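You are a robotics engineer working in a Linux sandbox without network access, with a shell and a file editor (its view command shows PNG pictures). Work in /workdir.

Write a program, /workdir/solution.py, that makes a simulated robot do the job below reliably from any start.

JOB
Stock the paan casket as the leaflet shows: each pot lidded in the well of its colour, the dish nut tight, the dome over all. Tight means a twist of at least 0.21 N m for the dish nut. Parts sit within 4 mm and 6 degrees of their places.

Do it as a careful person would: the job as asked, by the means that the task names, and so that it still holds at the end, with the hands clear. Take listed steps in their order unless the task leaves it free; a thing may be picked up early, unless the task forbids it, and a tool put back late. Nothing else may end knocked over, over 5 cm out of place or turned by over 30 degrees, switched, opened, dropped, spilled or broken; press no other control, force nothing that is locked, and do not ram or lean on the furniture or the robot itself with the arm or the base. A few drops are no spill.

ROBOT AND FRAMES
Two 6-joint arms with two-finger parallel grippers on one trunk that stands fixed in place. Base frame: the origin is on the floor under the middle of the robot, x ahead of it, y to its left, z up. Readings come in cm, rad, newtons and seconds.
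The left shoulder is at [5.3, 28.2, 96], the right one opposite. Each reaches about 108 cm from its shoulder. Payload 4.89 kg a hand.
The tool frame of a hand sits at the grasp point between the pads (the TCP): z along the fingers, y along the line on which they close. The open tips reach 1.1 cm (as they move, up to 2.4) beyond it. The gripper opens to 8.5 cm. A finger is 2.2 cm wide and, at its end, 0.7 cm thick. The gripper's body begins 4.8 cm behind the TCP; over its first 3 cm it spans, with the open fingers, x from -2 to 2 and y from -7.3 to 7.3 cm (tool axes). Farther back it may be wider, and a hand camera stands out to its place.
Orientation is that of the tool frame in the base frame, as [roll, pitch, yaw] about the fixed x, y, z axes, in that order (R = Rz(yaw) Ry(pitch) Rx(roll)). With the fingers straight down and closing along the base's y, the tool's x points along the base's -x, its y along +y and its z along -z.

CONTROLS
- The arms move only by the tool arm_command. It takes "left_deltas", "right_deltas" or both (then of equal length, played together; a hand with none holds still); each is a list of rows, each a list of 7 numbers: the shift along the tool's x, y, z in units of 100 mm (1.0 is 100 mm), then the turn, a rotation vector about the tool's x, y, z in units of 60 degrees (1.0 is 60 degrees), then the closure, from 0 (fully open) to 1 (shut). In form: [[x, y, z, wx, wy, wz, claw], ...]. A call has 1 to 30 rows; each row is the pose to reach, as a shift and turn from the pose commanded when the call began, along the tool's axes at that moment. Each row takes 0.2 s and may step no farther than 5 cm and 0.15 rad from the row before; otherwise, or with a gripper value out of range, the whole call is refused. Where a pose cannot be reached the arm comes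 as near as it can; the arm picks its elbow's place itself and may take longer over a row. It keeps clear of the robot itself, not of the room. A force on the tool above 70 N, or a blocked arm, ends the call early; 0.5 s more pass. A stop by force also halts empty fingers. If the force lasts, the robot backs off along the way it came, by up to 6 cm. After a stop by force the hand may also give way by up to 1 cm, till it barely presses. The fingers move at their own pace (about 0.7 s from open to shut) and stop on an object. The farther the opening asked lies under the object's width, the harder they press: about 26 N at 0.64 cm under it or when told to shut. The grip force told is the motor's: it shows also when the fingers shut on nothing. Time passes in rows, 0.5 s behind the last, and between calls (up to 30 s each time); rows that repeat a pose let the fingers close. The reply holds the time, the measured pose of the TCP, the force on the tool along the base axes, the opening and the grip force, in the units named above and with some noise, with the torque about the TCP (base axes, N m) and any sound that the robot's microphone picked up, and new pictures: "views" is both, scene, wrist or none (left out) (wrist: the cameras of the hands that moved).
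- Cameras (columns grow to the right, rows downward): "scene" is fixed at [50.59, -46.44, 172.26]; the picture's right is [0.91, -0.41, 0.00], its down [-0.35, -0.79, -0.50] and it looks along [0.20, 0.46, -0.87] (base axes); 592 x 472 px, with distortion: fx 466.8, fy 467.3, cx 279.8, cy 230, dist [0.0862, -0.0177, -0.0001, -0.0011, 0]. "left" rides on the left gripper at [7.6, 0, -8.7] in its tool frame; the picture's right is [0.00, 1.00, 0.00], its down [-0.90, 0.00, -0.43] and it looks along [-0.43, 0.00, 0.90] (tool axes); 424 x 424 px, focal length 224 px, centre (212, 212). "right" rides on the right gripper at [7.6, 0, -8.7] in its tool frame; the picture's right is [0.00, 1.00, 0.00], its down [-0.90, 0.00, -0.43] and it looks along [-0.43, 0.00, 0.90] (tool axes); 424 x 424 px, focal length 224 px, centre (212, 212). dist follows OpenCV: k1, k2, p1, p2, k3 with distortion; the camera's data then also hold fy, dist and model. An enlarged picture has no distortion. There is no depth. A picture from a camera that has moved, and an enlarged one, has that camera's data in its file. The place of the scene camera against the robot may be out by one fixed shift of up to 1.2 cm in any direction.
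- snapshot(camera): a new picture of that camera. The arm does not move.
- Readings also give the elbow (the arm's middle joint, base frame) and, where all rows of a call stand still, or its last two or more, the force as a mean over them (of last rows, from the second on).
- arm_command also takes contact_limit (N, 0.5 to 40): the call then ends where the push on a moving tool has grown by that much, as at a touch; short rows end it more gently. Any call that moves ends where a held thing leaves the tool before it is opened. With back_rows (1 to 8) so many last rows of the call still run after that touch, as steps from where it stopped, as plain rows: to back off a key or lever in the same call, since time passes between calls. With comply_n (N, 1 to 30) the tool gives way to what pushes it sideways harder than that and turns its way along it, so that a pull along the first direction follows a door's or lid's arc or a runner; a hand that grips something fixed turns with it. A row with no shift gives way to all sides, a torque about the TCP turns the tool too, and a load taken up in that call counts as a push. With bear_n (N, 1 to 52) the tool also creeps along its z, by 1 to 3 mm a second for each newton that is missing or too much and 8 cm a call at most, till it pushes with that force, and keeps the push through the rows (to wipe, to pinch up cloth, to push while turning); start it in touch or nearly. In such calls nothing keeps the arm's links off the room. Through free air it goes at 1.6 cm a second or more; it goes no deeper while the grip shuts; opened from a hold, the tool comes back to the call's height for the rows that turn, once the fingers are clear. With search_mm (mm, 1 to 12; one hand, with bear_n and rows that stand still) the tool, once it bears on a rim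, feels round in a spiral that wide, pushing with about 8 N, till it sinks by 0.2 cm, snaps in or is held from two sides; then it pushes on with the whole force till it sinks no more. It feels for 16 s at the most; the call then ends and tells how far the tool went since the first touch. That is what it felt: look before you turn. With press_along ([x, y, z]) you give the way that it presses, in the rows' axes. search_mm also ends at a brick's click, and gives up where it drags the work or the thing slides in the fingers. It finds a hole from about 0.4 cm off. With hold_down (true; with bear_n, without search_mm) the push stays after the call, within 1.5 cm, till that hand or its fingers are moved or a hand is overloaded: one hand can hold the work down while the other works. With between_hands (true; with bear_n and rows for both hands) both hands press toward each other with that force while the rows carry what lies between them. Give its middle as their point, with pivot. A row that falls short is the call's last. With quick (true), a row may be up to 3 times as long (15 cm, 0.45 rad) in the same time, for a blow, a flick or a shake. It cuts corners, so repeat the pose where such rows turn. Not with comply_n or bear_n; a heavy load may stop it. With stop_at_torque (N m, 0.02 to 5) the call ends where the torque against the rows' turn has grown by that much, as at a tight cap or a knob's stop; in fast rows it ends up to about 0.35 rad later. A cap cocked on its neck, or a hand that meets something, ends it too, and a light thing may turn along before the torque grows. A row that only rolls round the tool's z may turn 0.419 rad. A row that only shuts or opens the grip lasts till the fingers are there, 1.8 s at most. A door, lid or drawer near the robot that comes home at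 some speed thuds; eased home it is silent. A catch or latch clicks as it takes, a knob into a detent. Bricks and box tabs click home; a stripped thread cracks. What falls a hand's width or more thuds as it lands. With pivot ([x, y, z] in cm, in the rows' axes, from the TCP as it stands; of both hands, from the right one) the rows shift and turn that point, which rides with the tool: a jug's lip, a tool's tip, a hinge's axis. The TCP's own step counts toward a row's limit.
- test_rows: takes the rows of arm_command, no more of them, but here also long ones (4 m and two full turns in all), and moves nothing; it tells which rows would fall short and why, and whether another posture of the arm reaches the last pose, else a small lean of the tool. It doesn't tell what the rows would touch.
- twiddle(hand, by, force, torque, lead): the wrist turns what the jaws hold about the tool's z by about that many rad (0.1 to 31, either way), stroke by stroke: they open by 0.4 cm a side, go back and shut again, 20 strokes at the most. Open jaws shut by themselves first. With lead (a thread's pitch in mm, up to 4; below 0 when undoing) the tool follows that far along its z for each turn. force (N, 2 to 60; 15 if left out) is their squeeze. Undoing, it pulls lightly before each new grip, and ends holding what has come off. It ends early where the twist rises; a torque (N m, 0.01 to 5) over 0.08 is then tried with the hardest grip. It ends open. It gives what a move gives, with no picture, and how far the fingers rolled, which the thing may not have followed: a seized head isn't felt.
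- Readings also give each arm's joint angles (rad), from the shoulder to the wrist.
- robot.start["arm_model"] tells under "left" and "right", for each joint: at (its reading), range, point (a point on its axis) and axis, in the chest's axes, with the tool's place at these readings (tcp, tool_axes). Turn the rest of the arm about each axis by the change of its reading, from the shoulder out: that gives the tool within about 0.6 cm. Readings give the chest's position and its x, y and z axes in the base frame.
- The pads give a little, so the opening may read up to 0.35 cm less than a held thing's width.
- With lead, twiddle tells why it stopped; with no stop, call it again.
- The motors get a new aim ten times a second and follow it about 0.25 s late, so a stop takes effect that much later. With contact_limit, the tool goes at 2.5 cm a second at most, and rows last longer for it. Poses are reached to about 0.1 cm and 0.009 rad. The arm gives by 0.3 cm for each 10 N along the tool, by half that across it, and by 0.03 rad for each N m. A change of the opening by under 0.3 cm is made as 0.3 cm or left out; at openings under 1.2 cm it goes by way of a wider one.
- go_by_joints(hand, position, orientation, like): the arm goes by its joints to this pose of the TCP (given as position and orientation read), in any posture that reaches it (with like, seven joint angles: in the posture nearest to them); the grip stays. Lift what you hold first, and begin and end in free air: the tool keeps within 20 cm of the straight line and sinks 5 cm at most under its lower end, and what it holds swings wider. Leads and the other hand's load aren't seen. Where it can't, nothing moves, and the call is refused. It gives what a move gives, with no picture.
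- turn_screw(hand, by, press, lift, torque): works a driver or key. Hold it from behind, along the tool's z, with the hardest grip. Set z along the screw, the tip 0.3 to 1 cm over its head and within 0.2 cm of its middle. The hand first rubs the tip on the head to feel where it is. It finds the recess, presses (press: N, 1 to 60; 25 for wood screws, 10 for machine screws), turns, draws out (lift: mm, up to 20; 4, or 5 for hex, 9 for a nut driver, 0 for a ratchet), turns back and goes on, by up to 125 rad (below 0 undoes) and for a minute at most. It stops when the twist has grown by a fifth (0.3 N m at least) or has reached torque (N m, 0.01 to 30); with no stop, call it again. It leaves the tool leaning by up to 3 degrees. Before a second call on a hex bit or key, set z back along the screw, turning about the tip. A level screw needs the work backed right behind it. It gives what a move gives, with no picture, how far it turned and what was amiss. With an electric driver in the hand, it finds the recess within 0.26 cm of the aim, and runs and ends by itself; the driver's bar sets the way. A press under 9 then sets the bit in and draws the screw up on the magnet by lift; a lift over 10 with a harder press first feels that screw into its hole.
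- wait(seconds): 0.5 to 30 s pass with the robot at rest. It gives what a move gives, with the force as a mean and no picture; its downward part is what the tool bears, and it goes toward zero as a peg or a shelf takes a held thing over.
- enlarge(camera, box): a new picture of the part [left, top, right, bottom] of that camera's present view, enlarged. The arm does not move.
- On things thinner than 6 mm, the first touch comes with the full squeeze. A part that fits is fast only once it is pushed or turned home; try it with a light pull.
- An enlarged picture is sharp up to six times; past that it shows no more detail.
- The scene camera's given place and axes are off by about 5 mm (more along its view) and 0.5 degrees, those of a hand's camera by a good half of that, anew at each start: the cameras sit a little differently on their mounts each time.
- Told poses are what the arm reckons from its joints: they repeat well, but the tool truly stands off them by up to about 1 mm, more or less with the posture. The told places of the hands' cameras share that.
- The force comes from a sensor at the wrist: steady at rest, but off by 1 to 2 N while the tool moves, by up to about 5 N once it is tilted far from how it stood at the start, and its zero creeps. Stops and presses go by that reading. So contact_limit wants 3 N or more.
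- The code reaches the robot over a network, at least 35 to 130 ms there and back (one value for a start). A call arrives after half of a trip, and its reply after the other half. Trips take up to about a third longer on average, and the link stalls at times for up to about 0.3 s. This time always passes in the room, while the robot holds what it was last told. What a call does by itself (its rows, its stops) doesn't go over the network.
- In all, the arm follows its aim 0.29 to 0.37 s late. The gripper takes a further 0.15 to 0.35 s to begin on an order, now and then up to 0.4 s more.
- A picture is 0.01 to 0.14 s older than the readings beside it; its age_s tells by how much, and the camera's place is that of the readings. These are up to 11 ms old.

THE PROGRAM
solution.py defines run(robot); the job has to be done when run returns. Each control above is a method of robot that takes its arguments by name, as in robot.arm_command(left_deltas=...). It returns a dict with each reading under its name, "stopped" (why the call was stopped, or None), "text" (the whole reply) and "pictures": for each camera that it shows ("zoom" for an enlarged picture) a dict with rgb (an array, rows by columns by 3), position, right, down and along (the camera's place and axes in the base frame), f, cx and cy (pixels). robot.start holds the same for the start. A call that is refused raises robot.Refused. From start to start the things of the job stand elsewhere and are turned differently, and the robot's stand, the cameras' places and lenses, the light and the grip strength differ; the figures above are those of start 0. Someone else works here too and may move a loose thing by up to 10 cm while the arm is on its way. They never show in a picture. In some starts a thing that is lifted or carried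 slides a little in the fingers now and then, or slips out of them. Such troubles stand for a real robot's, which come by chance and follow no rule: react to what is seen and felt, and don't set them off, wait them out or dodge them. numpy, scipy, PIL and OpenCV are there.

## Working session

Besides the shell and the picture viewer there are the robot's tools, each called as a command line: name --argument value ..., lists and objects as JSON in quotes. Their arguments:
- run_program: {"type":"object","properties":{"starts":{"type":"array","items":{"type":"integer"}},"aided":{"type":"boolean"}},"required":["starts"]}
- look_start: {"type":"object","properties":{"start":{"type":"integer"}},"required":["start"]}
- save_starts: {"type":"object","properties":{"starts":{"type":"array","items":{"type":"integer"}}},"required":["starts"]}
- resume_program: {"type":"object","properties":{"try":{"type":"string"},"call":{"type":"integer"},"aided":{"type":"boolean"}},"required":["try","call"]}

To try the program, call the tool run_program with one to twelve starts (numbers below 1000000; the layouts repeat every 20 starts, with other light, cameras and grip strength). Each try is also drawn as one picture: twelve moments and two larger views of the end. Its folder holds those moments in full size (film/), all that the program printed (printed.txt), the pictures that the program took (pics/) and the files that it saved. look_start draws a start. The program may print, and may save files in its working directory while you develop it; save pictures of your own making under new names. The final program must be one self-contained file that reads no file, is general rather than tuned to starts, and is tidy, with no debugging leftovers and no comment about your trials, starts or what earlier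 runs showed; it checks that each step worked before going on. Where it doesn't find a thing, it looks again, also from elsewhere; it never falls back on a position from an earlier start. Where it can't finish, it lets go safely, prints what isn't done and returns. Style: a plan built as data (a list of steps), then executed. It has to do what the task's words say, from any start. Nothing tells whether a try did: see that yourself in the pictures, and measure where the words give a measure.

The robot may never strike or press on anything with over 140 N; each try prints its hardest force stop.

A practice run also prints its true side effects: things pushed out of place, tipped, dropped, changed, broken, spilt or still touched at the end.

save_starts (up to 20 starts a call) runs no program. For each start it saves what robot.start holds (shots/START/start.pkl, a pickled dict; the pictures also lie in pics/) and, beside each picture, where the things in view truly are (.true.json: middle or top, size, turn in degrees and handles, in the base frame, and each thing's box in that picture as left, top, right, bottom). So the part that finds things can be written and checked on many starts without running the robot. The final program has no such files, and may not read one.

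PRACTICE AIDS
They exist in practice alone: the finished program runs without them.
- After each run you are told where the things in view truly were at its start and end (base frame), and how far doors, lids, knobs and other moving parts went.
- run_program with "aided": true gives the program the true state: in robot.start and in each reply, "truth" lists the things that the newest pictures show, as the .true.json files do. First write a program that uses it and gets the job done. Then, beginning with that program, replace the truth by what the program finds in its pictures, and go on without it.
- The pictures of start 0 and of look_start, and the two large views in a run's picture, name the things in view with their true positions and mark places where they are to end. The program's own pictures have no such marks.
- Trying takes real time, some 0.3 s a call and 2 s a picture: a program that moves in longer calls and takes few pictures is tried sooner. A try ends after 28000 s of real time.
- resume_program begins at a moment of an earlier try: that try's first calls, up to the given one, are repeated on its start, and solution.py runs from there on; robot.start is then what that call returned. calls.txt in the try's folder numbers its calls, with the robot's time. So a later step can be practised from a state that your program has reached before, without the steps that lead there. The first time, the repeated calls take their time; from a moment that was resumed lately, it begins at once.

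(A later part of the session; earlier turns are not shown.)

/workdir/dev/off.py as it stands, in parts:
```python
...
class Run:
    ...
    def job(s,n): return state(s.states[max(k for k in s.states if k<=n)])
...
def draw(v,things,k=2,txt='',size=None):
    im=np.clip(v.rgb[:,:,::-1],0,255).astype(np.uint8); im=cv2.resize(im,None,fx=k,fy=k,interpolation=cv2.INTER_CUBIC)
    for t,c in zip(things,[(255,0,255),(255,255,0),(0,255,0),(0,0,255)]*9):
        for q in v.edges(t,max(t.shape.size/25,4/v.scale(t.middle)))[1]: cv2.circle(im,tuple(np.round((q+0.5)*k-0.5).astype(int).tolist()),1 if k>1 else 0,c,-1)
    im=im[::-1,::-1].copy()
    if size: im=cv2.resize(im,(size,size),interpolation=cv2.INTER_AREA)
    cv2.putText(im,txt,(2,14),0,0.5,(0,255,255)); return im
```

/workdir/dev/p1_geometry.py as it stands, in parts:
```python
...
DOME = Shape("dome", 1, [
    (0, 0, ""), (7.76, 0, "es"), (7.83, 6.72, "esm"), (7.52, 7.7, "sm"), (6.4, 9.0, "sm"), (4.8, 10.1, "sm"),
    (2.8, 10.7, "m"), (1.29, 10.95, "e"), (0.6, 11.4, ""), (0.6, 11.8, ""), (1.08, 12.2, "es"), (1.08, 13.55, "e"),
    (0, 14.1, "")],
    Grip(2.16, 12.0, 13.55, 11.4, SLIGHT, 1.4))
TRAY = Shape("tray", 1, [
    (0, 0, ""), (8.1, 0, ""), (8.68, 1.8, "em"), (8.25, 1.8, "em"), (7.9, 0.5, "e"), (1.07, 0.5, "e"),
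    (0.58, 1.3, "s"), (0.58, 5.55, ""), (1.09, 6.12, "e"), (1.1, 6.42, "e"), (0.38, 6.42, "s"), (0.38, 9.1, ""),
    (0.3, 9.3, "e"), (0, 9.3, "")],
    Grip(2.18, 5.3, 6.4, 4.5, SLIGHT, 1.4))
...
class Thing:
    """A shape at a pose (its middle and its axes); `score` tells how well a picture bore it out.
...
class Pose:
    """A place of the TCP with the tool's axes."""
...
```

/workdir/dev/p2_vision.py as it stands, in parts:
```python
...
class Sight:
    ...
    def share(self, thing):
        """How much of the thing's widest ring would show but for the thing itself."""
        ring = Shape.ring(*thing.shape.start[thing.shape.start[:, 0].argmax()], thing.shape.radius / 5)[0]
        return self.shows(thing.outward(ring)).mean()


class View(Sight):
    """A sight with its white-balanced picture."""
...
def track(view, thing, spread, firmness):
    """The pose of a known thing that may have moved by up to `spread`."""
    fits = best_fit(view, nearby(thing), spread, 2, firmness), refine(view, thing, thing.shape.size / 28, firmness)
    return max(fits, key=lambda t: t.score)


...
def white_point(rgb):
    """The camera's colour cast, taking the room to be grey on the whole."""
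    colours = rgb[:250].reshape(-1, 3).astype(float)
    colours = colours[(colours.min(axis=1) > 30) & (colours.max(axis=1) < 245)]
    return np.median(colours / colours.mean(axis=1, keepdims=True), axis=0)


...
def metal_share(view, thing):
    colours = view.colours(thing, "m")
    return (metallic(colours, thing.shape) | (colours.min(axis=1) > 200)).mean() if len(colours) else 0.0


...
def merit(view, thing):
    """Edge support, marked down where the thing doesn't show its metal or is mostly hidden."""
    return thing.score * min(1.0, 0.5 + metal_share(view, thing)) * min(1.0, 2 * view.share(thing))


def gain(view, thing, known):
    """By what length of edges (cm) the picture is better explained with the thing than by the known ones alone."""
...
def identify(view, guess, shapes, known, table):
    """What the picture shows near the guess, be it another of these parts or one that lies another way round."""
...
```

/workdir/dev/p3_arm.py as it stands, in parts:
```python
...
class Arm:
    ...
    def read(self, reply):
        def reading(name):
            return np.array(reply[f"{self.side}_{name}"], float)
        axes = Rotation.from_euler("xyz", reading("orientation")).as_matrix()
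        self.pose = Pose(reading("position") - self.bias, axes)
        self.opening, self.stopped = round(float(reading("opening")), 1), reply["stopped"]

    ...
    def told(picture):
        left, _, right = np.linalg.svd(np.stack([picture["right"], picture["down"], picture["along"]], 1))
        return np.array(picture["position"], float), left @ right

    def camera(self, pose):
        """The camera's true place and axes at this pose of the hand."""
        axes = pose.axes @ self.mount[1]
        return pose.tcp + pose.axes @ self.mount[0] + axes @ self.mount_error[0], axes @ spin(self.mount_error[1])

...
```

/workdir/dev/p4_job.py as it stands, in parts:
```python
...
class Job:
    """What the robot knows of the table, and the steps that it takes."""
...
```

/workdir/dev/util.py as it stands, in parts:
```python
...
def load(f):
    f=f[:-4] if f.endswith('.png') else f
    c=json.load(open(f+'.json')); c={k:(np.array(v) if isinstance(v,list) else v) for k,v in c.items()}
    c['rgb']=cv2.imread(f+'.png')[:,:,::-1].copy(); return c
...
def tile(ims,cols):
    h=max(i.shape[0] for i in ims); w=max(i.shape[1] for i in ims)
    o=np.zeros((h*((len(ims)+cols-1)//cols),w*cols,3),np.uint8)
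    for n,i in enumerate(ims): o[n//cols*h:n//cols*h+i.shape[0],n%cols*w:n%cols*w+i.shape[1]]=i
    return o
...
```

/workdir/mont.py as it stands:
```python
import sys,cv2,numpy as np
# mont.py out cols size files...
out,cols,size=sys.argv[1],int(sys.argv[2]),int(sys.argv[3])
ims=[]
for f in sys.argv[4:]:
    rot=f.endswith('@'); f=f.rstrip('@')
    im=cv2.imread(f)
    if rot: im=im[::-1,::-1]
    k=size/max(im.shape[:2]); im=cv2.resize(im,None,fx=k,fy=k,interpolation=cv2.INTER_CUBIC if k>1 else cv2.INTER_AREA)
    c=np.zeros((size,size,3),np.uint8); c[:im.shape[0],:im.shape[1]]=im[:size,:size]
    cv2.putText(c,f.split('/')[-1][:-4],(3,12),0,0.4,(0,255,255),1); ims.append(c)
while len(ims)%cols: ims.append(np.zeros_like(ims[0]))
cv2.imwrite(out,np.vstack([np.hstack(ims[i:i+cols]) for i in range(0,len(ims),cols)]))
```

run_program --starts '[1000,1001,1002,1003,1004,1005,1006,1007,1008,1009]'

```text
start 1000: the program ran to its end; ended at 1094 s after 442 calls; force stops 0; side effects: none; picture: runs/019_start1000/film.png
truly, at the start (base frame, cm): paan casket tray middle [86.5, 9.2, 80.6], turned 96.0 degrees; white pot middle [69.9, -15.7, 78.5], turned -97.0 degrees; pot lid middle [67.6, 38.9, 78.0], turned -81.0 degrees; blue pot middle [68.7, -34.4, 78.5], turned -3.0 degrees; pot lid middle [77.8, 24.2, 77.7], turned -139.0 degrees; red pot middle [75.7, -22.7, 78.5], turned -155.0 degrees; pot lid middle [75.3, 33.8, 78.0], turned 73.0 degrees; green pot middle [82.7, -7.0, 78.5], turned -91.0 degrees; pot lid middle [86.3, 24.8, 77.8], turned -178.0 degrees; yellow pot middle [70.0, -27.1, 78.5], turned -82.0 degrees; pot lid middle [85.4, 40.0, 78.0], turned 91.0 degrees; leaf dish middle [88.1, -20.5, 77.5], turned 167.0 degrees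; casket dome middle [76.5, 55.0, 83.8], turned -109.0 degrees; dish nut middle [81.9, -36.0, 77.5], turned 143.0 degrees; pot board middle [76.9, -22.4, 76.4], turned -82.0 degrees; dome board middle [78.4, 40.3, 76.4], turned -87.0 degrees
truly, at the end (base frame, cm): paan casket tray middle [83.1, 7.7, 80.6], turned 95.0 degrees; white pot middle [78.2, 7.3, 78.2], turned -88.0 degrees; pot lid middle [81.2, 12.3, 80.5], turned -113.0 degrees; pot lid middle [78.2, 7.3, 80.5], turned -76.0 degrees; pot lid middle [86.8, 11.0, 80.5], turned 65.0 degrees; green pot middle [86.8, 10.9, 78.2], turned -80.0 degrees; yellow pot middle [81.2, 12.2, 78.2], turned 8.0 degrees; leaf dish middle [83.0, 7.7, 83.2], turned 179.0 degrees; casket dome middle [83.1, 7.8, 83.5], turned -145.0 degrees; dish nut middle [83.1, 7.7, 84.7], turned 165.0 degrees
put each pot into the well of its colour: the fingers didn't close on a part 4.05 cm wide
the casket is stocked and closed

start 1001: the program ran to its end; ended at 1239 s after 470 calls; force stops 0; side effects: none; picture: runs/019_start1001/film.png
truly, at the start (base frame, cm): paan casket tray middle [86.9, 5.9, 80.6], turned -15.0 degrees; white pot middle [88.4, -36.8, 78.5], turned -104.0 degrees; pot lid middle [65.2, 40.9, 77.8], turned -108.0 degrees; blue pot middle [66.8, -38.9, 78.2], turned -119.0 degrees; pot lid middle [71.4, 20.8, 77.8], turned -145.0 degrees; red pot middle [73.6, -10.7, 78.2], turned -60.0 degrees; pot lid middle [77.6, 30.3, 78.0], turned -87.0 degrees; green pot middle [84.2, -16.8, 78.5], turned -2.0 degrees; pot lid middle [88.4, 25.6, 78.0], turned -87.0 degrees; yellow pot middle [67.9, -20.9, 78.3], turned 166.0 degrees; pot lid middle [85.0, 31.7, 78.0], turned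 -87.0 degrees; leaf dish middle [83.8, -27.1, 77.6], turned -92.0 degrees; casket dome middle [82.8, 51.6, 83.6], turned 5.0 degrees; dish nut middle [86.0, -10.2, 77.3], turned -2.0 degrees; pot board middle [79.5, -27.0, 76.4], turned -92.0 degrees; dome board middle [77.2, 36.8, 76.4], turned -87.0 degrees
truly, at the end (base frame, cm): paan casket tray middle [83.2, 6.1, 80.6], turned -15.0 degrees; white pot middle [84.5, 10.9, 78.2], turned -39.0 degrees; pot lid middle [79.4, 3.1, 80.5], turned -120.0 degrees; blue pot middle [79.0, 8.8, 78.2], turned -134.0 degrees; red pot middle [79.3, 3.1, 78.2], turned -110.0 degrees; pot lid middle [84.5, 10.9, 80.5], turned -149.0 degrees; pot lid middle [79.0, 8.8, 80.5], turned -107.0 degrees; leaf dish middle [83.2, 6.1, 83.2], turned -58.0 degrees; casket dome middle [83.1, 6.1, 83.5], turned -31.0 degrees; dish nut middle [83.2, 6.1, 84.7], turned -14.0 degrees
the casket is stocked and closed

start 1002: the program ran to its end; ended at 994 s after 400 calls; force stops 0; side effects: none; picture: runs/019_start1002/film.png
truly, at the start (base frame, cm): paan casket tray middle [79.3, 6.3, 80.6], turned -87.0 degrees; white pot middle [66.8, -11.3, 78.5], turned 135.0 degrees; pot lid middle [68.8, 19.4, 77.7], turned 172.0 degrees; blue pot middle [70.7, -35.2, 78.5], turned 146.0 degrees; pot lid middle [88.1, 35.5, 78.0], turned -156.0 degrees; red pot middle [74.5, -9.1, 78.5], turned 12.0 degrees; pot lid middle [80.4, 28.6, 78.0], turned -88.0 degrees; green pot middle [88.6, -11.9, 78.2], turned 33.0 degrees; pot lid middle [87.5, 21.3, 78.0], turned 4.0 degrees; yellow pot middle [67.1, -18.9, 78.5], turned 36.0 degrees; pot lid middle [68.5, 29.0, 77.8], turned 78.0 degrees; leaf dish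 middle [83.7, -28.0, 77.6], turned -93.0 degrees; casket dome middle [76.8, 50.9, 83.8], turned -72.0 degrees; dome board middle [80.2, 35.1, 76.4], turned -88.0 degrees; pot board middle [76.0, -23.8, 76.4], turned -93.0 degrees
truly, at the end (base frame, cm): paan casket tray middle [79.2, 6.3, 80.6], turned -88.0 degrees; blue pot middle [80.6, 10.9, 78.2], turned -134.0 degrees; red pot middle [75.2, 9.0, 78.2], turned -22.0 degrees; pot lid middle [80.6, 11.0, 80.5], turned -60.0 degrees; green pot middle [75.4, 3.2, 78.2], turned 71.0 degrees; pot lid middle [75.1, 9.0, 80.5], turned -10.0 degrees; pot lid middle [75.4, 3.2, 80.5], turned 68.0 degrees; leaf dish middle [79.2, 6.3, 83.2], turned -85.0 degrees; casket dome middle [79.3, 6.3, 83.5], turned -106.0 degrees; dish nut middle [79.2, 6.3, 84.7], turned -61.0 degrees
the casket is stocked and closed

start 1003: the program ran to its end; ended at 1341 s after 515 calls; force stops 0; side effects: none; picture: runs/019_start1003/film.png
truly, at the start (base frame, cm): paan casket tray middle [90.0, 12.3, 80.6], turned -179.0 degrees; white pot middle [92.3, -4.6, 78.3], turned -139.0 degrees; pot lid middle [70.1, 37.5, 77.8], turned 67.0 degrees; blue pot middle [75.3, -32.6, 78.3], turned 152.0 degrees; pot lid middle [73.0, 25.9, 78.0], turned 131.0 degrees; red pot middle [76.3, -12.4, 78.5], turned -93.0 degrees; pot lid middle [92.1, 31.5, 78.0], turned 7.0 degrees; green pot middle [84.6, -10.2, 78.5], turned -84.0 degrees; pot lid middle [82.7, 40.0, 78.0], turned 19.0 degrees; yellow pot middle [79.8, -18.0, 78.5], turned -160.0 degrees; pot lid middle [94.3, 45.4, 77.7], turned -29.0 degrees; leaf dish middle [90.2, -20.7, 77.6], turned -84.0 degrees; casket dome middle [78.6, 53.3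, 83.8], turned -173.0 degrees; dish nut middle [86.9, -33.6, 77.5], turned 161.0 degrees; dome board middle [82.0, 40.0, 76.4], turned -90.0 degrees; pot board middle [86.0, -21.2, 76.4], turned -84.0 degrees
truly, at the end (base frame, cm): paan casket tray middle [86.4, 11.4, 80.6], turned 175.0 degrees; pot lid middle [81.6, 10.3, 80.5], turned 49.0 degrees; pot lid middle [83.8, 15.7, 80.5], turned 119.0 degrees; red pot middle [89.5, 15.1, 78.2], turned -71.0 degrees; green pot middle [83.8, 15.7, 78.2], turned 9.0 degrees; pot lid middle [89.5, 15.1, 80.5], turned 65.0 degrees; yellow pot middle [81.6, 10.3, 78.2], turned -124.0 degrees; leaf dish middle [86.4, 11.5, 83.2], turned -63.0 degrees; casket dome middle [86.3, 11.5, 83.5], turned 156.0 degrees; dish nut middle [86.4, 11.4, 84.7], turned 175.0 degrees
put a lid on each pot: the left arm fell short of its goal (stopped in row 7 (left hand): the held thing left the tool; the commanded pose is now the measured one)
screw the nut on tight: the lift was stopped (stopped in row 6 (right hand): the held thing left the tool; the commanded pose is now the measured one)
the casket is stocked and closed

start 1004: the program ran to its end; ended at 1038 s after 402 calls; force stops 0; side effects: none; picture: runs/019_start1004/film.png
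truly, at the start (base frame, cm): paan casket tray middle [82.3, -1.1, 80.6], turned -21.0 degrees; white pot middle [70.7, -37.7, 78.5], turned 78.0 degrees; pot lid middle [69.4, 45.0, 78.0], turned 7.0 degrees; blue pot middle [78.1, -18.3, 78.5], turned 63.0 degrees; pot lid middle [67.3, 20.1, 78.0], turned -13.0 degrees; red pot middle [71.7, -21.3, 78.5], turned 96.0 degrees; pot lid middle [77.2, 25.6, 78.0], turned -88.0 degrees; green pot middle [85.1, -39.6, 78.5], turned -172.0 degrees; pot lid middle [82.8, 16.2, 77.7], turned 85.0 degrees; yellow pot middle [66.9, -44.8, 78.3], turned -146.0 degrees; pot lid middle [84.7, 26.9, 78.0], turned -88.0 degrees; leaf dish middle [81.4, -30.8, 77.6], turned -84.0 degrees; casket dome middle [81.2, 38.0, 83.8], turned -87.0 degrees; dish nut middle [80.3, -42.2, 77.5], turned -170.0 degrees; pot board middle [77.2, -31.3, 76.4], turned -84.0 degrees
truly, at the end (base frame, cm): paan casket tray middle [82.2, -1.1, 80.6], turned -28.0 degrees; white pot middle [84.4, 3.2, 78.2], turned 133.0 degrees; pot lid middle [84.4, 3.2, 80.5], turned 25.0 degrees; blue pot middle [78.7, 2.4, 78.2], turned -6.0 degrees; pot lid middle [78.7, 2.4, 80.5], turned -36.0 degrees; red pot middle [77.7, -3.3, 78.2], turned 100.0 degrees; pot lid middle [77.7, -3.4, 80.5], turned 165.0 degrees; leaf dish middle [82.1, -1.2, 83.2], turned -70.0 degrees; casket dome middle [82.3, -1.2, 83.5], turned -116.0 degrees; dish nut middle [82.2, -1.1, 84.7], turned -156.0 degrees
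the casket is stocked and closed

start 1005: the program ran to its end; ended at 1081 s after 435 calls; force stops 0; side effects: none; picture: runs/019_start1005/film.png
truly, at the start (base frame, cm): paan casket tray middle [87.4, -3.6, 80.6], turned 3.0 degrees; white pot middle [76.5, -24.4, 78.5], turned -161.0 degrees; pot lid middle [71.0, 21.5, 78.0], turned -94.0 degrees; blue pot middle [68.4, -25.8, 78.5], turned 53.0 degrees; pot lid middle [73.5, 14.8, 78.0], turned -94.0 degrees; red pot middle [84.7, -20.1, 78.5], turned 55.0 degrees; pot lid middle [88.6, 31.5, 78.0], turned 9.0 degrees; green pot middle [85.4, -47.1, 78.5], turned 33.0 degrees; pot lid middle [66.0, 11.5, 77.7], turned -1.0 degrees; yellow pot middle [72.1, -36.5, 78.5], turned 147.0 degrees; pot lid middle [79.0, 13.2, 78.0], turned 83.0 degrees; leaf dish middle [87.5, -33.2, 77.6], turned 89.0 degrees; casket dome middle [73.3, 35.6, 83.8], turned 148.0 degrees; dish nut middle [76.5, -44.3, 77.5], turned -162.0 degrees; dome board middle [78.8, 26.4, 76.4], turned -94.0 degrees; pot board middle [78.6, -34.5, 76.4], turned -93.0 degrees
truly, at the end (base frame, cm): paan casket tray middle [84.4, -3.6, 80.6], turned 3.0 degrees; white pot middle [84.1, 1.2, 78.2], turned -94.0 degrees; pot lid middle [81.8, -7.8, 80.5], turned -135.0 degrees; blue pot middle [79.6, -2.3, 78.2], turned 50.0 degrees; pot lid middle [84.1, 1.3, 80.5], turned -124.0 degrees; red pot middle [81.8, -7.8, 78.2], turned 121.0 degrees; pot lid middle [79.6, -2.4, 80.5], turned 80.0 degrees; leaf dish middle [84.4, -3.6, 83.2], turned 109.0 degrees; casket dome middle [84.5, -3.7, 83.5], turned 120.0 degrees; dish nut middle [84.4, -3.6, 84.7], turned -154.0 degrees
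the casket is stocked and closed

start 1006: the program ran to its end; ended at 1077 s after 422 calls; force stops 0; side effects: none; picture: runs/019_start1006/film.png
truly, at the start (base frame, cm): paan casket tray middle [77.2, -6.1, 80.6], turned -155.0 degrees; white pot middle [71.9, -25.7, 78.5], turned 172.0 degrees; pot lid middle [60.3, 22.7, 77.7], turned 38.0 degrees; blue pot middle [64.1, -42.2, 78.5], turned -83.0 degrees; pot lid middle [69.3, 12.7, 78.0], turned -171.0 degrees; red pot middle [82.5, -24.0, 78.5], turned -47.0 degrees; pot lid middle [78.9, 21.7, 78.0], turned -135.0 degrees; green pot middle [64.1, -22.6, 78.5], turned -52.0 degrees; pot lid middle [77.1, 13.1, 78.0], turned 81.0 degrees; yellow pot middle [73.7, -46.9, 78.5], turned -86.0 degrees; pot lid middle [84.5, 34.2, 77.8], turned 34.0 degrees; leaf dish middle [78.1, -36.4, 77.6], turned -94.0 degrees; casket dome middle [68.0, 40.5, 83.7], turned -180.0 degrees; dish nut middle [83.6, -50.1, 77.5], turned 131.0 degrees; dome board middle [72.5, 26.8, 76.4], turned -92.0 degrees; pot board middle [73.8, -36.1, 76.4], turned -94.0 degrees
truly, at the end (base frame, cm): paan casket tray middle [77.1, -6.0, 80.6], turned -155.0 degrees; pot lid middle [73.5, -9.4, 80.5], turned 36.0 degrees; pot lid middle [78.1, -1.2, 80.5], turned 148.0 degrees; red pot middle [78.0, -1.2, 78.2], turned 29.0 degrees; pot lid middle [72.9, -3.7, 80.5], turned -158.0 degrees; green pot middle [72.8, -3.7, 78.2], turned -103.0 degrees; yellow pot middle [73.5, -9.4, 78.2], turned -42.0 degrees; leaf dish middle [77.2, -6.1, 83.2], turned -86.0 degrees; casket dome middle [77.1, -6.0, 83.5], turned 151.0 degrees; dish nut middle [77.1, -6.0, 84.7], turned 157.0 degrees; pot board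 middle [73.8, -36.1, 76.4], turned -94.0 degrees
the casket is stocked and closed

start 1007: the program ran to its end; ended at 1243 s after 464 calls; force stops 0; side effects: none; picture: runs/019_start1007/film.png
truly, at the start (base frame, cm): paan casket tray middle [92.5, 3.8, 80.6], turned 4.0 degrees; white pot middle [69.8, -31.8, 78.2], turned -77.0 degrees; pot lid middle [76.5, 46.1, 78.0], turned -14.0 degrees; blue pot middle [92.9, -36.0, 78.5], turned -116.0 degrees; pot lid middle [71.5, 32.3, 77.8], turned -65.0 degrees; red pot middle [90.2, -9.2, 78.3], turned -105.0 degrees; pot lid middle [84.8, 24.2, 78.0], turned -164.0 degrees; green pot middle [77.0, -13.5, 78.5], turned 117.0 degrees; pot lid middle [93.3, 26.5, 78.0], turned 34.0 degrees; yellow pot middle [76.4, -30.5, 78.5], turned 87.0 degrees; pot lid middle [87.1, 36.8, 78.0], turned -136.0 degrees; leaf dish middle [86.3, -25.0, 77.6], turned -90.0 degrees; casket dome middle [89.2, 50.1, 83.8], turned 92.0 degrees; dish nut middle [83.7, -33.8, 77.5], turned 89.0 degrees; pot board middle [82.0, -25.0, 76.4], turned -90.0 degrees
truly, at the end (base frame, cm): paan casket tray middle [89.3, 2.9, 80.6], turned -12.0 degrees; white pot middle [90.3, 7.7, 78.2], turned -178.0 degrees; pot lid middle [90.3, 7.7, 80.5], turned -85.0 degrees; blue pot middle [85.0, 5.3, 78.2], turned -126.0 degrees; pot lid middle [85.6, -0.4, 80.5], turned -62.0 degrees; red pot middle [85.7, -0.4, 78.2], turned -133.0 degrees; pot lid middle [85.0, 5.3, 80.5], turned 128.0 degrees; leaf dish middle [89.2, 3.0, 83.2], turned -77.0 degrees; casket dome middle [89.3, 2.8, 83.5], turned 49.0 degrees; dish nut middle [89.3, 2.9, 84.7], turned 90.0 degrees
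calibrate the right hand's camera: the tray isn't where it was
the casket is stocked and closed

start 1008: the program ran to its end; ended at 1135 s after 445 calls; force stops 0; side effects: none; picture: runs/019_start1008/film.png
truly, at the start (base frame, cm): paan casket tray middle [82.3, -11.7, 80.6], turned -107.0 degrees; white pot middle [87.9, -56.4, 78.3], turned 123.0 degrees; pot lid middle [68.9, 15.4, 78.0], turned -94.0 degrees; blue pot middle [74.3, -55.9, 78.5], turned -141.0 degrees; pot lid middle [68.4, 6.6, 78.0], turned 47.0 degrees; red pot middle [66.0, -38.9, 78.3], turned 121.0 degrees; pot lid middle [75.1, 16.4, 78.0], turned -80.0 degrees; green pot middle [85.8, -29.4, 78.5], turned -110.0 degrees; pot lid middle [85.9, 5.2, 78.0], turned 174.0 degrees; yellow pot middle [70.8, -45.2, 78.5], turned -87.0 degrees; pot lid middle [83.9, 14.5, 78.0], turned -94.0 degrees; leaf dish middle [88.1, -42.7, 77.6], turned -78.0 degrees; casket dome middle [81.8, 36.8, 83.7], turned 105.0 degrees; dish nut middle [82.0, -54.5, 77.5], turned 26.0 degrees; dome board middle [76.8, 20.4, 76.4], turned -94.0 degrees; pot board middle [78.0, -41.1, 76.4], turned -87.0 degrees
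truly, at the end (base frame, cm): paan casket tray middle [80.0, -11.8, 80.6], turned -108.0 degrees; pot lid middle [77.1, -7.8, 80.5], turned -106.0 degrees; blue pot middle [82.9, -7.9, 78.2], turned -80.0 degrees; pot lid middle [82.8, -7.8, 80.5], turned 14.0 degrees; red pot middle [77.1, -7.9, 78.2], turned -114.0 degrees; green pot middle [75.2, -13.4, 78.2], turned -106.0 degrees; pot lid middle [75.3, -13.4, 80.5], turned 163.0 degrees; leaf dish middle [80.0, -11.9, 83.2], turned -58.0 degrees; casket dome middle [79.9, -11.9, 83.5], turned 69.0 degrees; dish nut middle [80.0, -11.8, 84.7], turned 46.0 degrees; pot board middle [78.0, -41.1, 76.4], turned -87.0 degrees
put a lid on each pot: the fingers didn't close on a part 1.34 cm wide
the casket is stocked and closed

start 1009: the program ran to its end; ended at 412 s after 158 calls; force stops 0; side effects: none; picture: runs/019_start1009/film.png
truly, at the start (base frame, cm): paan casket tray middle [88.1, 1.8, 80.6], turned 17.0 degrees; white pot middle [73.0, -25.0, 78.5], turned -172.0 degrees; pot lid middle [69.2, 26.6, 78.0], turned -93.0 degrees; blue pot middle [79.0, -44.9, 78.5], turned 111.0 degrees; pot lid middle [70.5, 16.2, 77.8], turned 21.0 degrees; red pot middle [87.0, -20.1, 78.5], turned 123.0 degrees; pot lid middle [76.6, 25.2, 78.0], turned -93.0 degrees; green pot middle [78.4, -18.7, 78.5], turned 104.0 degrees; pot lid middle [80.8, 19.5, 78.0], turned -93.0 degrees; yellow pot middle [68.8, -17.2, 78.3], turned -20.0 degrees; pot lid middle [85.2, 28.0, 78.0], turned -48.0 degrees; leaf dish middle [84.2, -30.9, 77.6], turned -82.0 degrees; casket dome middle [71.5, 46.2, 83.6], turned -41.0 degrees; dish nut middle [72.4, -36.9, 77.5], turned 20.0 degrees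; pot board middle [79.9, -31.5, 76.4], turned -82.0 degrees; dome board middle [77.0, 31.7, 76.4], turned -93.0 degrees
truly, at the end (base frame, cm): paan casket tray middle [88.1, 1.8, 80.6], turned 17.0 degrees; white pot middle [73.0, -25.0, 78.5], turned -172.0 degrees; pot lid middle [69.2, 26.6, 78.0], turned -93.0 degrees; blue pot middle [79.0, -44.9, 78.5], turned 111.0 degrees; pot lid middle [70.5, 16.2, 77.8], turned 21.0 degrees; red pot middle [87.0, -20.1, 78.5], turned 123.0 degrees; pot lid middle [76.6, 25.2, 78.0], turned -93.0 degrees; green pot middle [78.4, -18.7, 78.5], turned 104.0 degrees; pot lid middle [80.8, 19.5, 78.0], turned -93.0 degrees; yellow pot middle [68.8, -17.2, 78.3], turned -20.0 degrees; pot lid middle [85.2, 28.0, 78.0], turned -48.0 degrees; leaf dish middle [84.2, -30.9, 77.6], turned -82.0 degrees; casket dome middle [71.5, 46.2, 83.6], turned -41.0 degrees; dish nut middle [72.4, -36.9, 77.5], turned 20.0 degrees
find the parts: not found: dome
find the parts: not found: dome
not done: find the parts; put each pot into the well of its colour; put a lid on each pot; put the leaf dish onto the post; screw the nut on tight; slide the tray back; put the dome over all
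```

```bash
cd /workdir/runs/019_start1009; ls; ls pics | head -50; cut -c1-150 calls.txt | sed -n 1,90p
```

```text
calls.txt
film
film.png
pics
printed.txt
solution.py
000_left.json
000_left.png
000_right.json
000_right.png
000_scene.json
000_scene.png
004_right.json
004_right.png
008_left.json
008_left.png
011_zoom.json
011_zoom.png
017_zoom.json
017_zoom.png
020_zoom.json
020_zoom.png
022_zoom.json
022_zoom.png
025_zoom.json
025_zoom.png
027_zoom.json
027_zoom.png
034_zoom.json
034_zoom.png
037_zoom.json
037_zoom.png
039_zoom.json
039_zoom.png
042_zoom.json
042_zoom.png
044_zoom.json
044_zoom.png
049_zoom.json
049_zoom.png
053_zoom.json
053_zoom.png
056_zoom.json
056_zoom.png
058_zoom.json
058_zoom.png
061_zoom.json
061_zoom.png
063_zoom.json
063_zoom.png
065_zoom.json
065_zoom.png
068_zoom.json
068_zoom.png
070_zoom.json
070_zoom.png
1 3.3 s arm_command
2 6.5 s arm_command
3 6.5 s snapshot
4 11.8 s arm_command
5 16.1 s arm_command
6 16.2 s snapshot
7 19.8 s arm_command
8 19.9 s enlarge
9 25.0 s arm_command
10 30.5 s arm_command
11 31.6 s arm_command
12 31.7 s enlarge
13 36.6 s arm_command
14 36.7 s enlarge
15 40.1 s arm_command
16 40.2 s enlarge
17 43.5 s arm_command
18 43.6 s enlarge
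19 48.5 s arm_command
20 48.5 s enlarge
21 54.2 s arm_command
22 59.7 s arm_command
23 60.9 s arm_command
24 60.9 s enlarge
25 65.8 s arm_command
26 65.9 s enlarge
27 69.4 s arm_command
28 69.4 s enlarge
29 72.7 s arm_command
30 72.8 s enlarge
31 77.7 s arm_command
32 77.8 s enlarge
33 83.3 s arm_command
34 87.0 s arm_command
35 87.1 s enlarge
36 101.9 s arm_command
37 105.6 s arm_command
38 105.7 s enlarge
39 119.6 s arm_command
40 119.6 s enlarge
41 124.5 s arm_command
42 124.6 s enlarge
43 128.9 s arm_command
44 128.9 s enlarge
45 132.3 s arm_command
46 132.4 s enlarge
47 135.3 s arm_command
48 135.3 s enlarge
49 138.3 s arm_command
50 138.4 s enlarge
51 141.9 s arm_command
52 142.0 s enlarge
53 147.6 s arm_command
54 151.5 s arm_command
55 151.6 s enlarge
56 154.7 s arm_command
57 154.8 s enlarge
58 157.6 s arm_command
59 157.7 s enlarge
60 161.4 s arm_command
61 161.5 s enlarge
62 165.7 s arm_command
63 165.8 s enlarge
64 168.9 s arm_command
65 168.9 s enlarge
66 174.3 s arm_command
67 174.4 s enlarge
68 180.1 s arm_command
69 183.9 s arm_command
70 184.0 s enlarge
71 187.8 s arm_command
72 187.9 s enlarge
73 192.8 s arm_command
74 192.9 s enlarge
75 198.1 s arm_command
76 202.0 s arm_command
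77 202.0 s enlarge
78 205.8 s arm_command
79 205.9 s enlarge
80 211.1 s arm_command
81 215.4 s arm_command
82 215.5 s enlarge
83 218.6 s arm_command
84 218.7 s enlarge
85 225.1 s arm_command
86 228.7 s arm_command
87 228.7 s enlarge
88 232.8 s arm_command
89 236.2 s arm_command
90 236.2 s enlarge
```

View /workdir/runs/019_start1009/film.png

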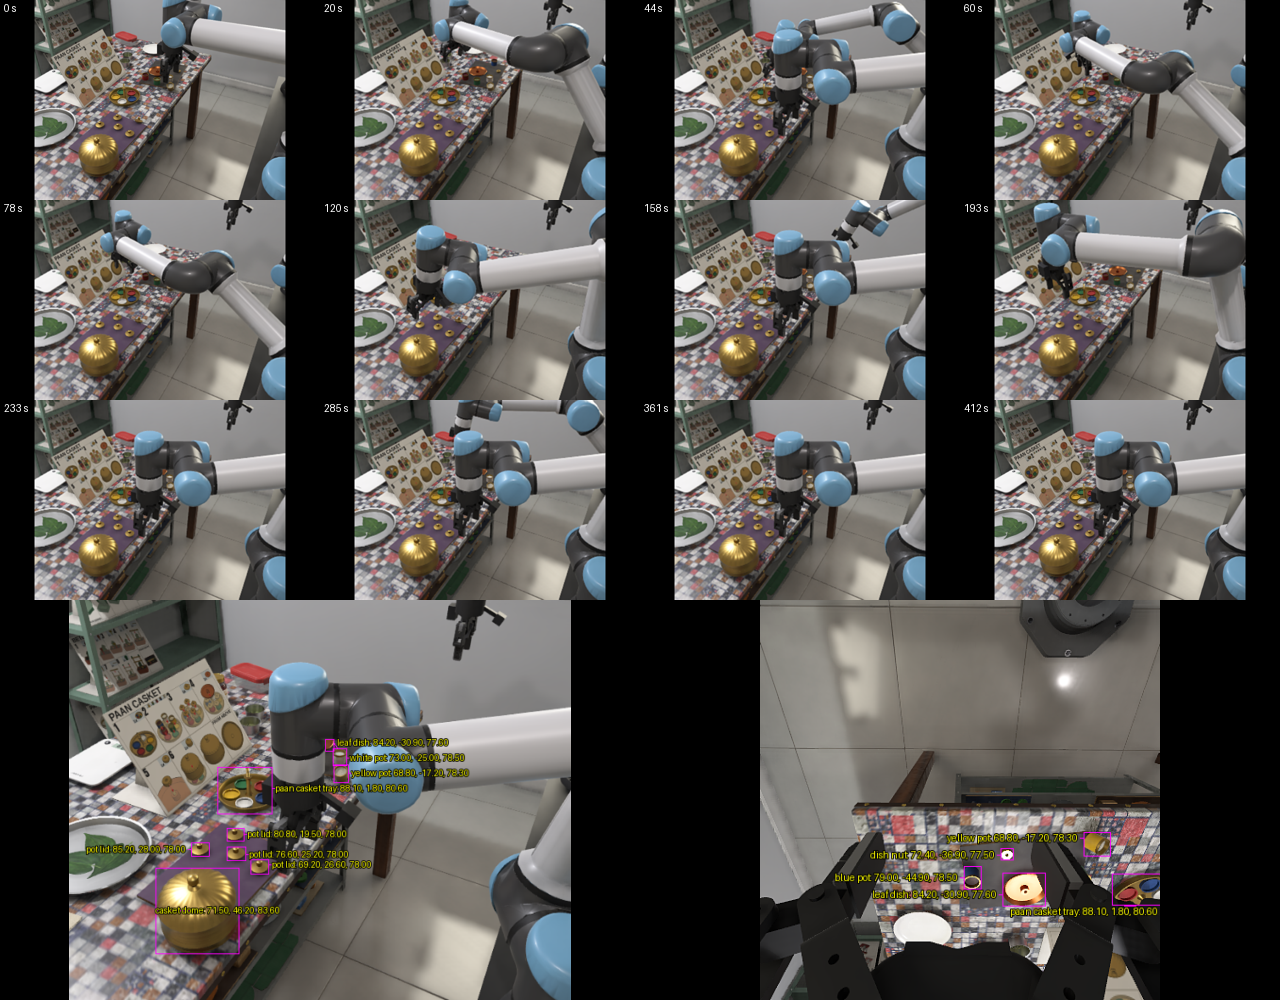

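```bash
cd /workdir/dev; ./py ../mont.py /tmp/m.png 5 320 $(ls ../runs/019_start1009/pics/*.png | sed -n 17,41p); ls ../runs/019_start1009/pics/*.png | sed -n 17,41p | xargs -n1 basename | tr '\n' ' '; cat util.py | head -40
```

```text
049_zoom.png 053_zoom.png 056_zoom.png 058_zoom.png 061_zoom.png 063_zoom.png 065_zoom.png 068_zoom.png 070_zoom.png 074_zoom.png 076_zoom.png 079_zoom.png 081_zoom.png 083_zoom.png 086_zoom.png 088_zoom.png 092_zoom.png 094_zoom.png 097_zoom.png 100_zoom.png 103_zoom.png 106_zoom.png 109_zoom.png 112_zoom.png 116_zoom.png import json,cv2,numpy as np
def load(f):
    f=f[:-4] if f.endswith('.png') else f
    c=json.load(open(f+'.json')); c={k:(np.array(v) if isinstance(v,list) else v) for k,v in c.items()}
    c['rgb']=cv2.imread(f+'.png')[:,:,::-1].copy(); return c
def proj(c,P):
    d=np.asarray(P,float)-c['position']; z=d@c['along']
    return np.stack([c['cx']+c['f']*(d@c['right'])/z,c['cy']+c['f']*(d@c['down'])/z],-1)
def plane(c,o,ex,ey,xr,yr,k,grid=0.5):
    xs=np.arange(xr[0],xr[1],1/k); ys=np.arange(yr[1],yr[0],-1/k)
    P=np.asarray(o)+xs[None,:,None]*ex+ys[:,None,None]*ey
    uv=proj(c,P).astype(np.float32)-0.5
    im=cv2.remap(c['rgb'][:,:,::-1].copy(),uv[...,0],uv[...,1],cv2.INTER_CUBIC)
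    im=(255*(im/255.)**0.7).astype(np.uint8)
    ov=im.copy()
    for x in np.arange(np.ceil(xr[0]/grid)*grid,xr[1],grid):
        u=int(round((x-xr[0])*k)); cv2.line(ov,(u,0),(u,im.shape[0]),(255,255,0),1); cv2.putText(im,'%g'%round(x,2),(u+1,10),0,0.35,(255,255,255));cv2.putText(ov,'%g'%round(x,2),(u+1,10),0,0.35,(255,255,255))
    for y in np.arange(np.ceil(yr[0]/grid)*grid,yr[1],grid):
        v=int(round((yr[1]-y)*k)); cv2.line(ov,(0,v),(im.shape[1],v),(255,255,0),1); cv2.putText(im,'%g'%round(y,2),(1,v-1),0,0.35,(255,255,255));cv2.putText(ov,'%g'%round(y,2),(1,v-1),0,0.35,(255,255,255))
    return cv2.addWeighted(im,0.65,ov,0.35,0)
def side(c,o,xr,yr,k,grid=0.5):
    o=np.array(o,float); d=o-c['position']; d[2]=0; d/=np.linalg.norm(d)
    return plane(c,o,np.array([d[1],-d[0],0]),np.array([0,0,1.]),xr,yr,k,grid)
def tile(ims,cols):
    h=max(i.shape[0] for i in ims); w=max(i.shape[1] for i in ims)
    o=np.zeros((h*((len(ims)+cols-1)//cols),w*cols,3),np.uint8)
    for n,i in enumerate(ims): o[n//cols*h:n//cols*h+i.shape[0],n%cols*w:n%cols*w+i.shape[1]]=i
    return o
import pickle,glob
def data():
    return {int(f.split('start')[1].split('/')[0]):pickle.load(open(f,'rb')) for f in sorted(glob.glob('/workdir/runs/008_*/data.pkl'))}
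def bgr(p,s=None,txt=''):
    im=p['rgb'][::-1,::-1,::-1].copy()
    if s: im=cv2.resize(im,(s,s),interpolation=cv2.INTER_AREA)
    cv2.putText(im,txt,(2,11),0,0.4,(0,255,255)); return im
```

View /tmp/m.png

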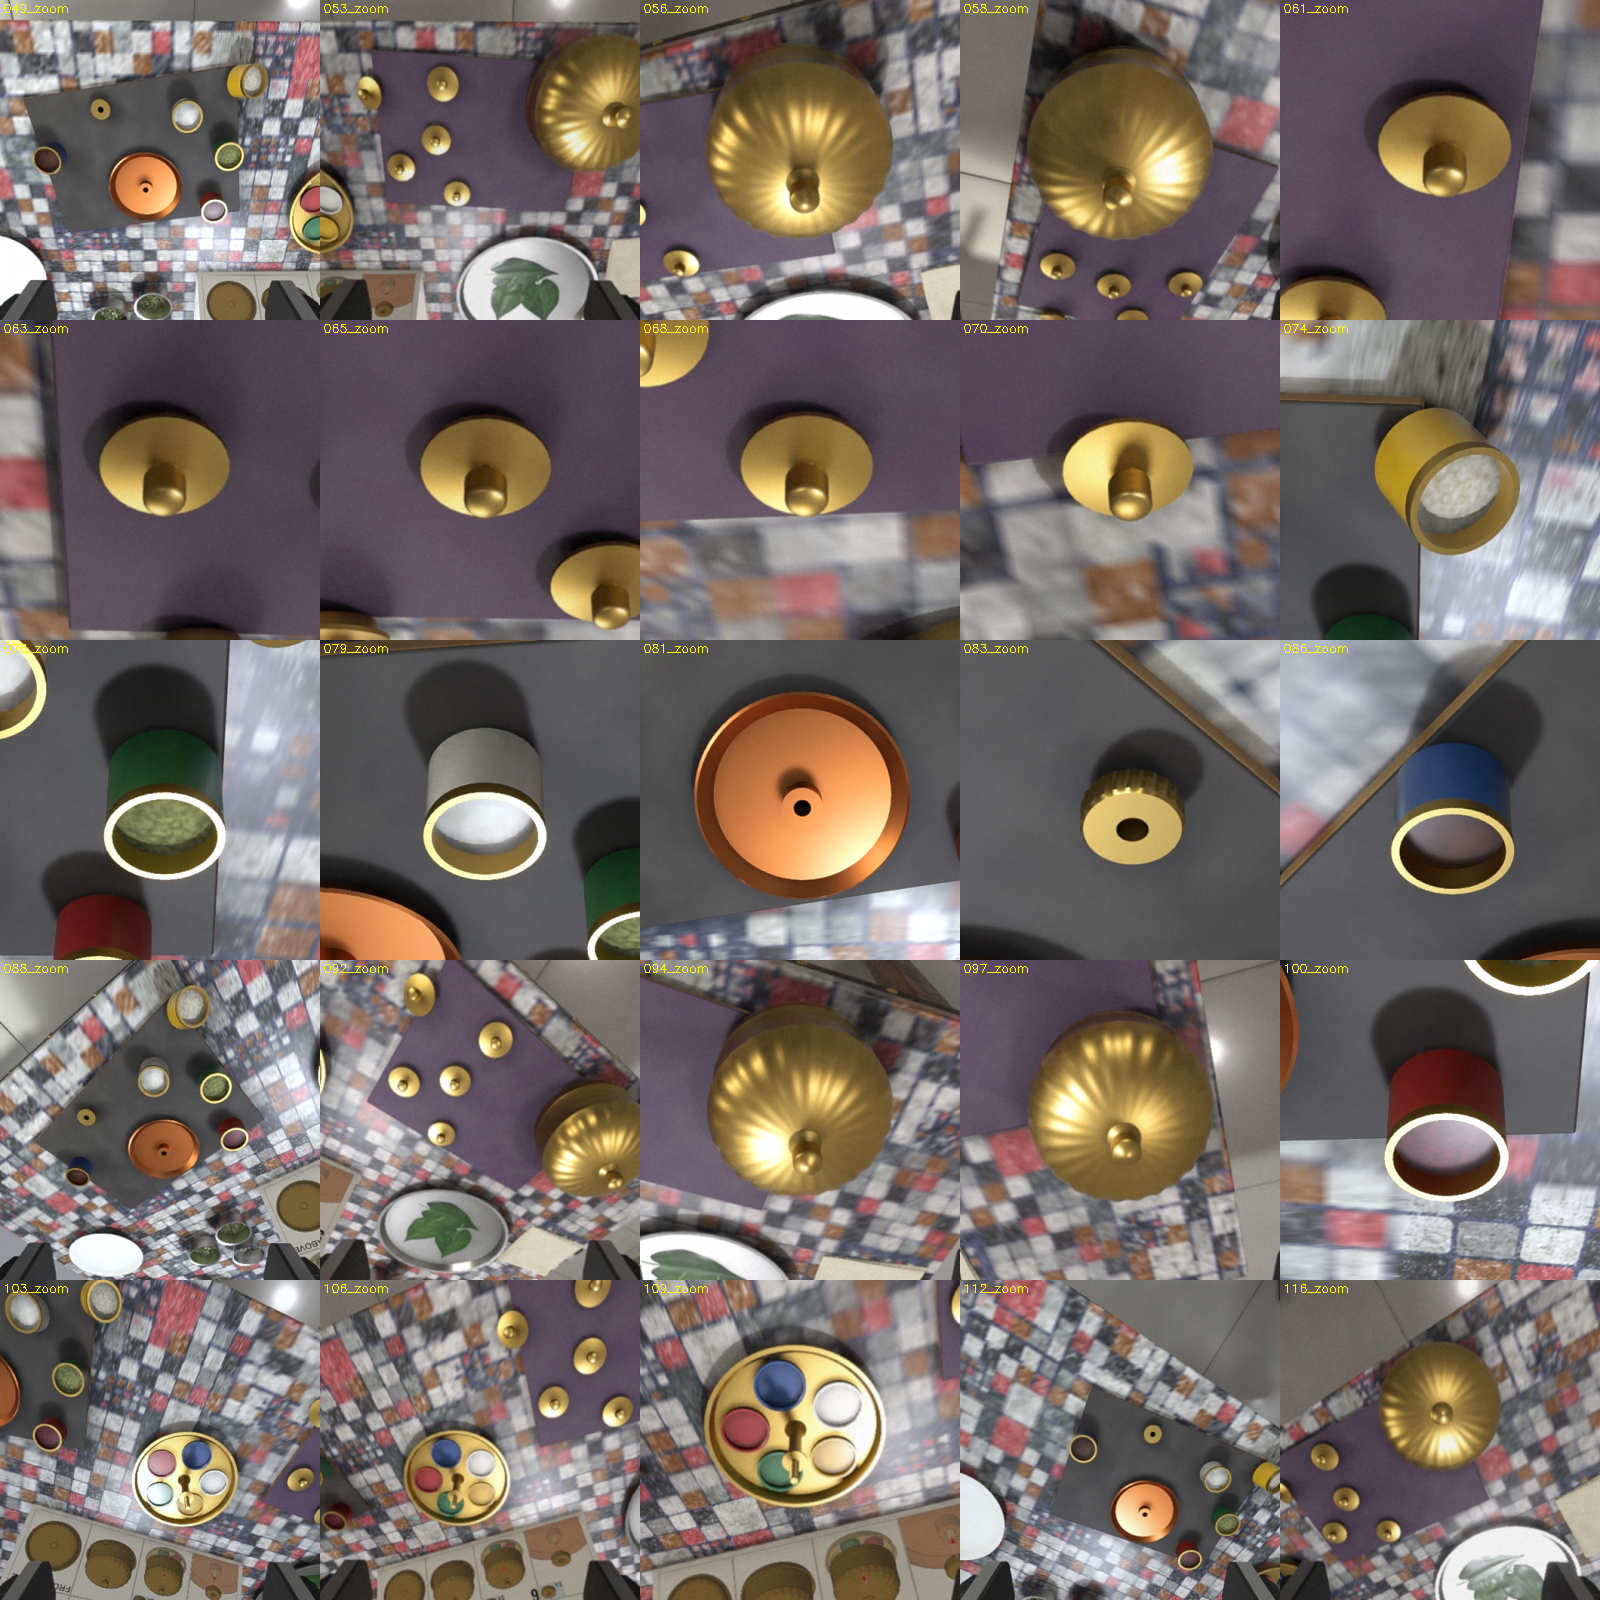

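```bash
cd /workdir/dev; cat >> off.py <<'E'
class Fake:
    class Refused(Exception): pass
def rough_job(d):
    """a job with uncalibrated arms, for runs of the clean build"""
    import pickle
    st=pickle.load(open(sorted(glob.glob('/workdir/shots/*/start.pkl'))[0],'rb'))
    r=Fake(); r.start=st; job=Job(r)
    for arm in job.arms:
        p=load('/workdir/runs/%s/pics/000_%s.png'%(d,arm.side)); arm.white=white_point(p['rgb']); arm.focal=p['f']
    return job
def pic(d,name,job,side,opening=8.5,blockers=()):
    arm=[a for a in job.arms if a.side==side][0]
    p=load(glob.glob('/workdir/runs/%s/pics/%s_*.png'%(d,name))[0]); eye,axes=arm.told(p)
    pose=Pose(eye-axes@arm.mount[1].T@arm.mount[0],axes@arm.mount[1].T)
    return View(p['rgb']/arm.white,*arm.camera(pose),p['f'],np.array([p['cx'],p['cy']])-0.5,pose,opening,list(blockers))
E
cat > /tmp/d8.py <<'E'
exec(open('/workdir/dev/off.py').read())
d='019_start1009'; job=rough_job(d); ims=[]
tray=Thing(TRAY,np.array([88.1,1.8,80.6]))
for n in ('056','058','094','097','116'):
    v=pic(d,n,job,'left'); g=Thing(DOME,np.array([71.5,46.2,83.6]))
    t=track(v,g,2.5,0.7); i=identify(v,g,[DOME],[tray],76.0)
    print(n,t.middle,'%.1f %.2f'%(t.tilt,t.score),'merit %.2f metal %.2f share %.2f gain %.1f'%(merit(v,t),metal_share(v,t),v.share(t),gain(v,t,[])),'| id',i.middle,'%.1f %.2f'%(i.tilt,i.score),2*DOME.size)
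    ims.append(draw(v,[t],2,txt=n,size=600))
cv2.imwrite('/tmp/m.png',tile(ims,3))
E
./py /tmp/d8.py; grep -h "identify <dome" ../runs/01[0-8]*/log.txt | sed 's/.* t\([0-9]*\) s\(0\.[0-9]*\).*/\2/' | sort | tr '\n' ' '
```

```text
056 [71.4  46.11 83.97] 4.7 0.56 merit 0.56 metal 0.95 share 1.00 gain 16.1 | id [71.4  46.11 83.97] 4.7 0.40 20.9685574134226
058 [71.31 46.32 84.06] 5.1 0.55 merit 0.55 metal 0.94 share 1.00 gain 15.0 | id [71.31 46.32 84.05] 4.9 0.40 20.9685574134226
094 [71.45 46.03 84.09] 4.5 0.55 merit 0.55 metal 0.93 share 1.00 gain 16.8 | id [71.46 46.03 84.08] 4.5 0.40 20.9685574134226
097 [71.69 46.06 84.12] 4.0 0.56 merit 0.56 metal 0.93 share 1.00 gain 15.5 | id [71.69 46.06 84.12] 4.0 0.40 20.9685574134226
116 [71.39 46.16 83.93] 4.0 0.59 merit 0.59 metal 0.87 share 1.00 gain 18.3 | id [71.39 46.16 83.93] 4.1 0.40 20.9685574134226
0.09 0.09 0.10 0.11 0.11 0.12 0.12 0.12 0.12 0.13 0.13 0.16 0.33 0.35 0.40 0.40 0.40 0.40 0.40 0.40 0.40 0.40 0.40 0.40 0.62 0.62 0.62 0.62 0.63 0.63 0.64 0.64 0.65 0.65 0.65 0.65 0.66 0.66 0.66 0.66 0.67 0.68 0.68 0.68 0.68 0.68 0.68 0.69 0.70 0.70 0.71 0.71 0.71 0.75 
```

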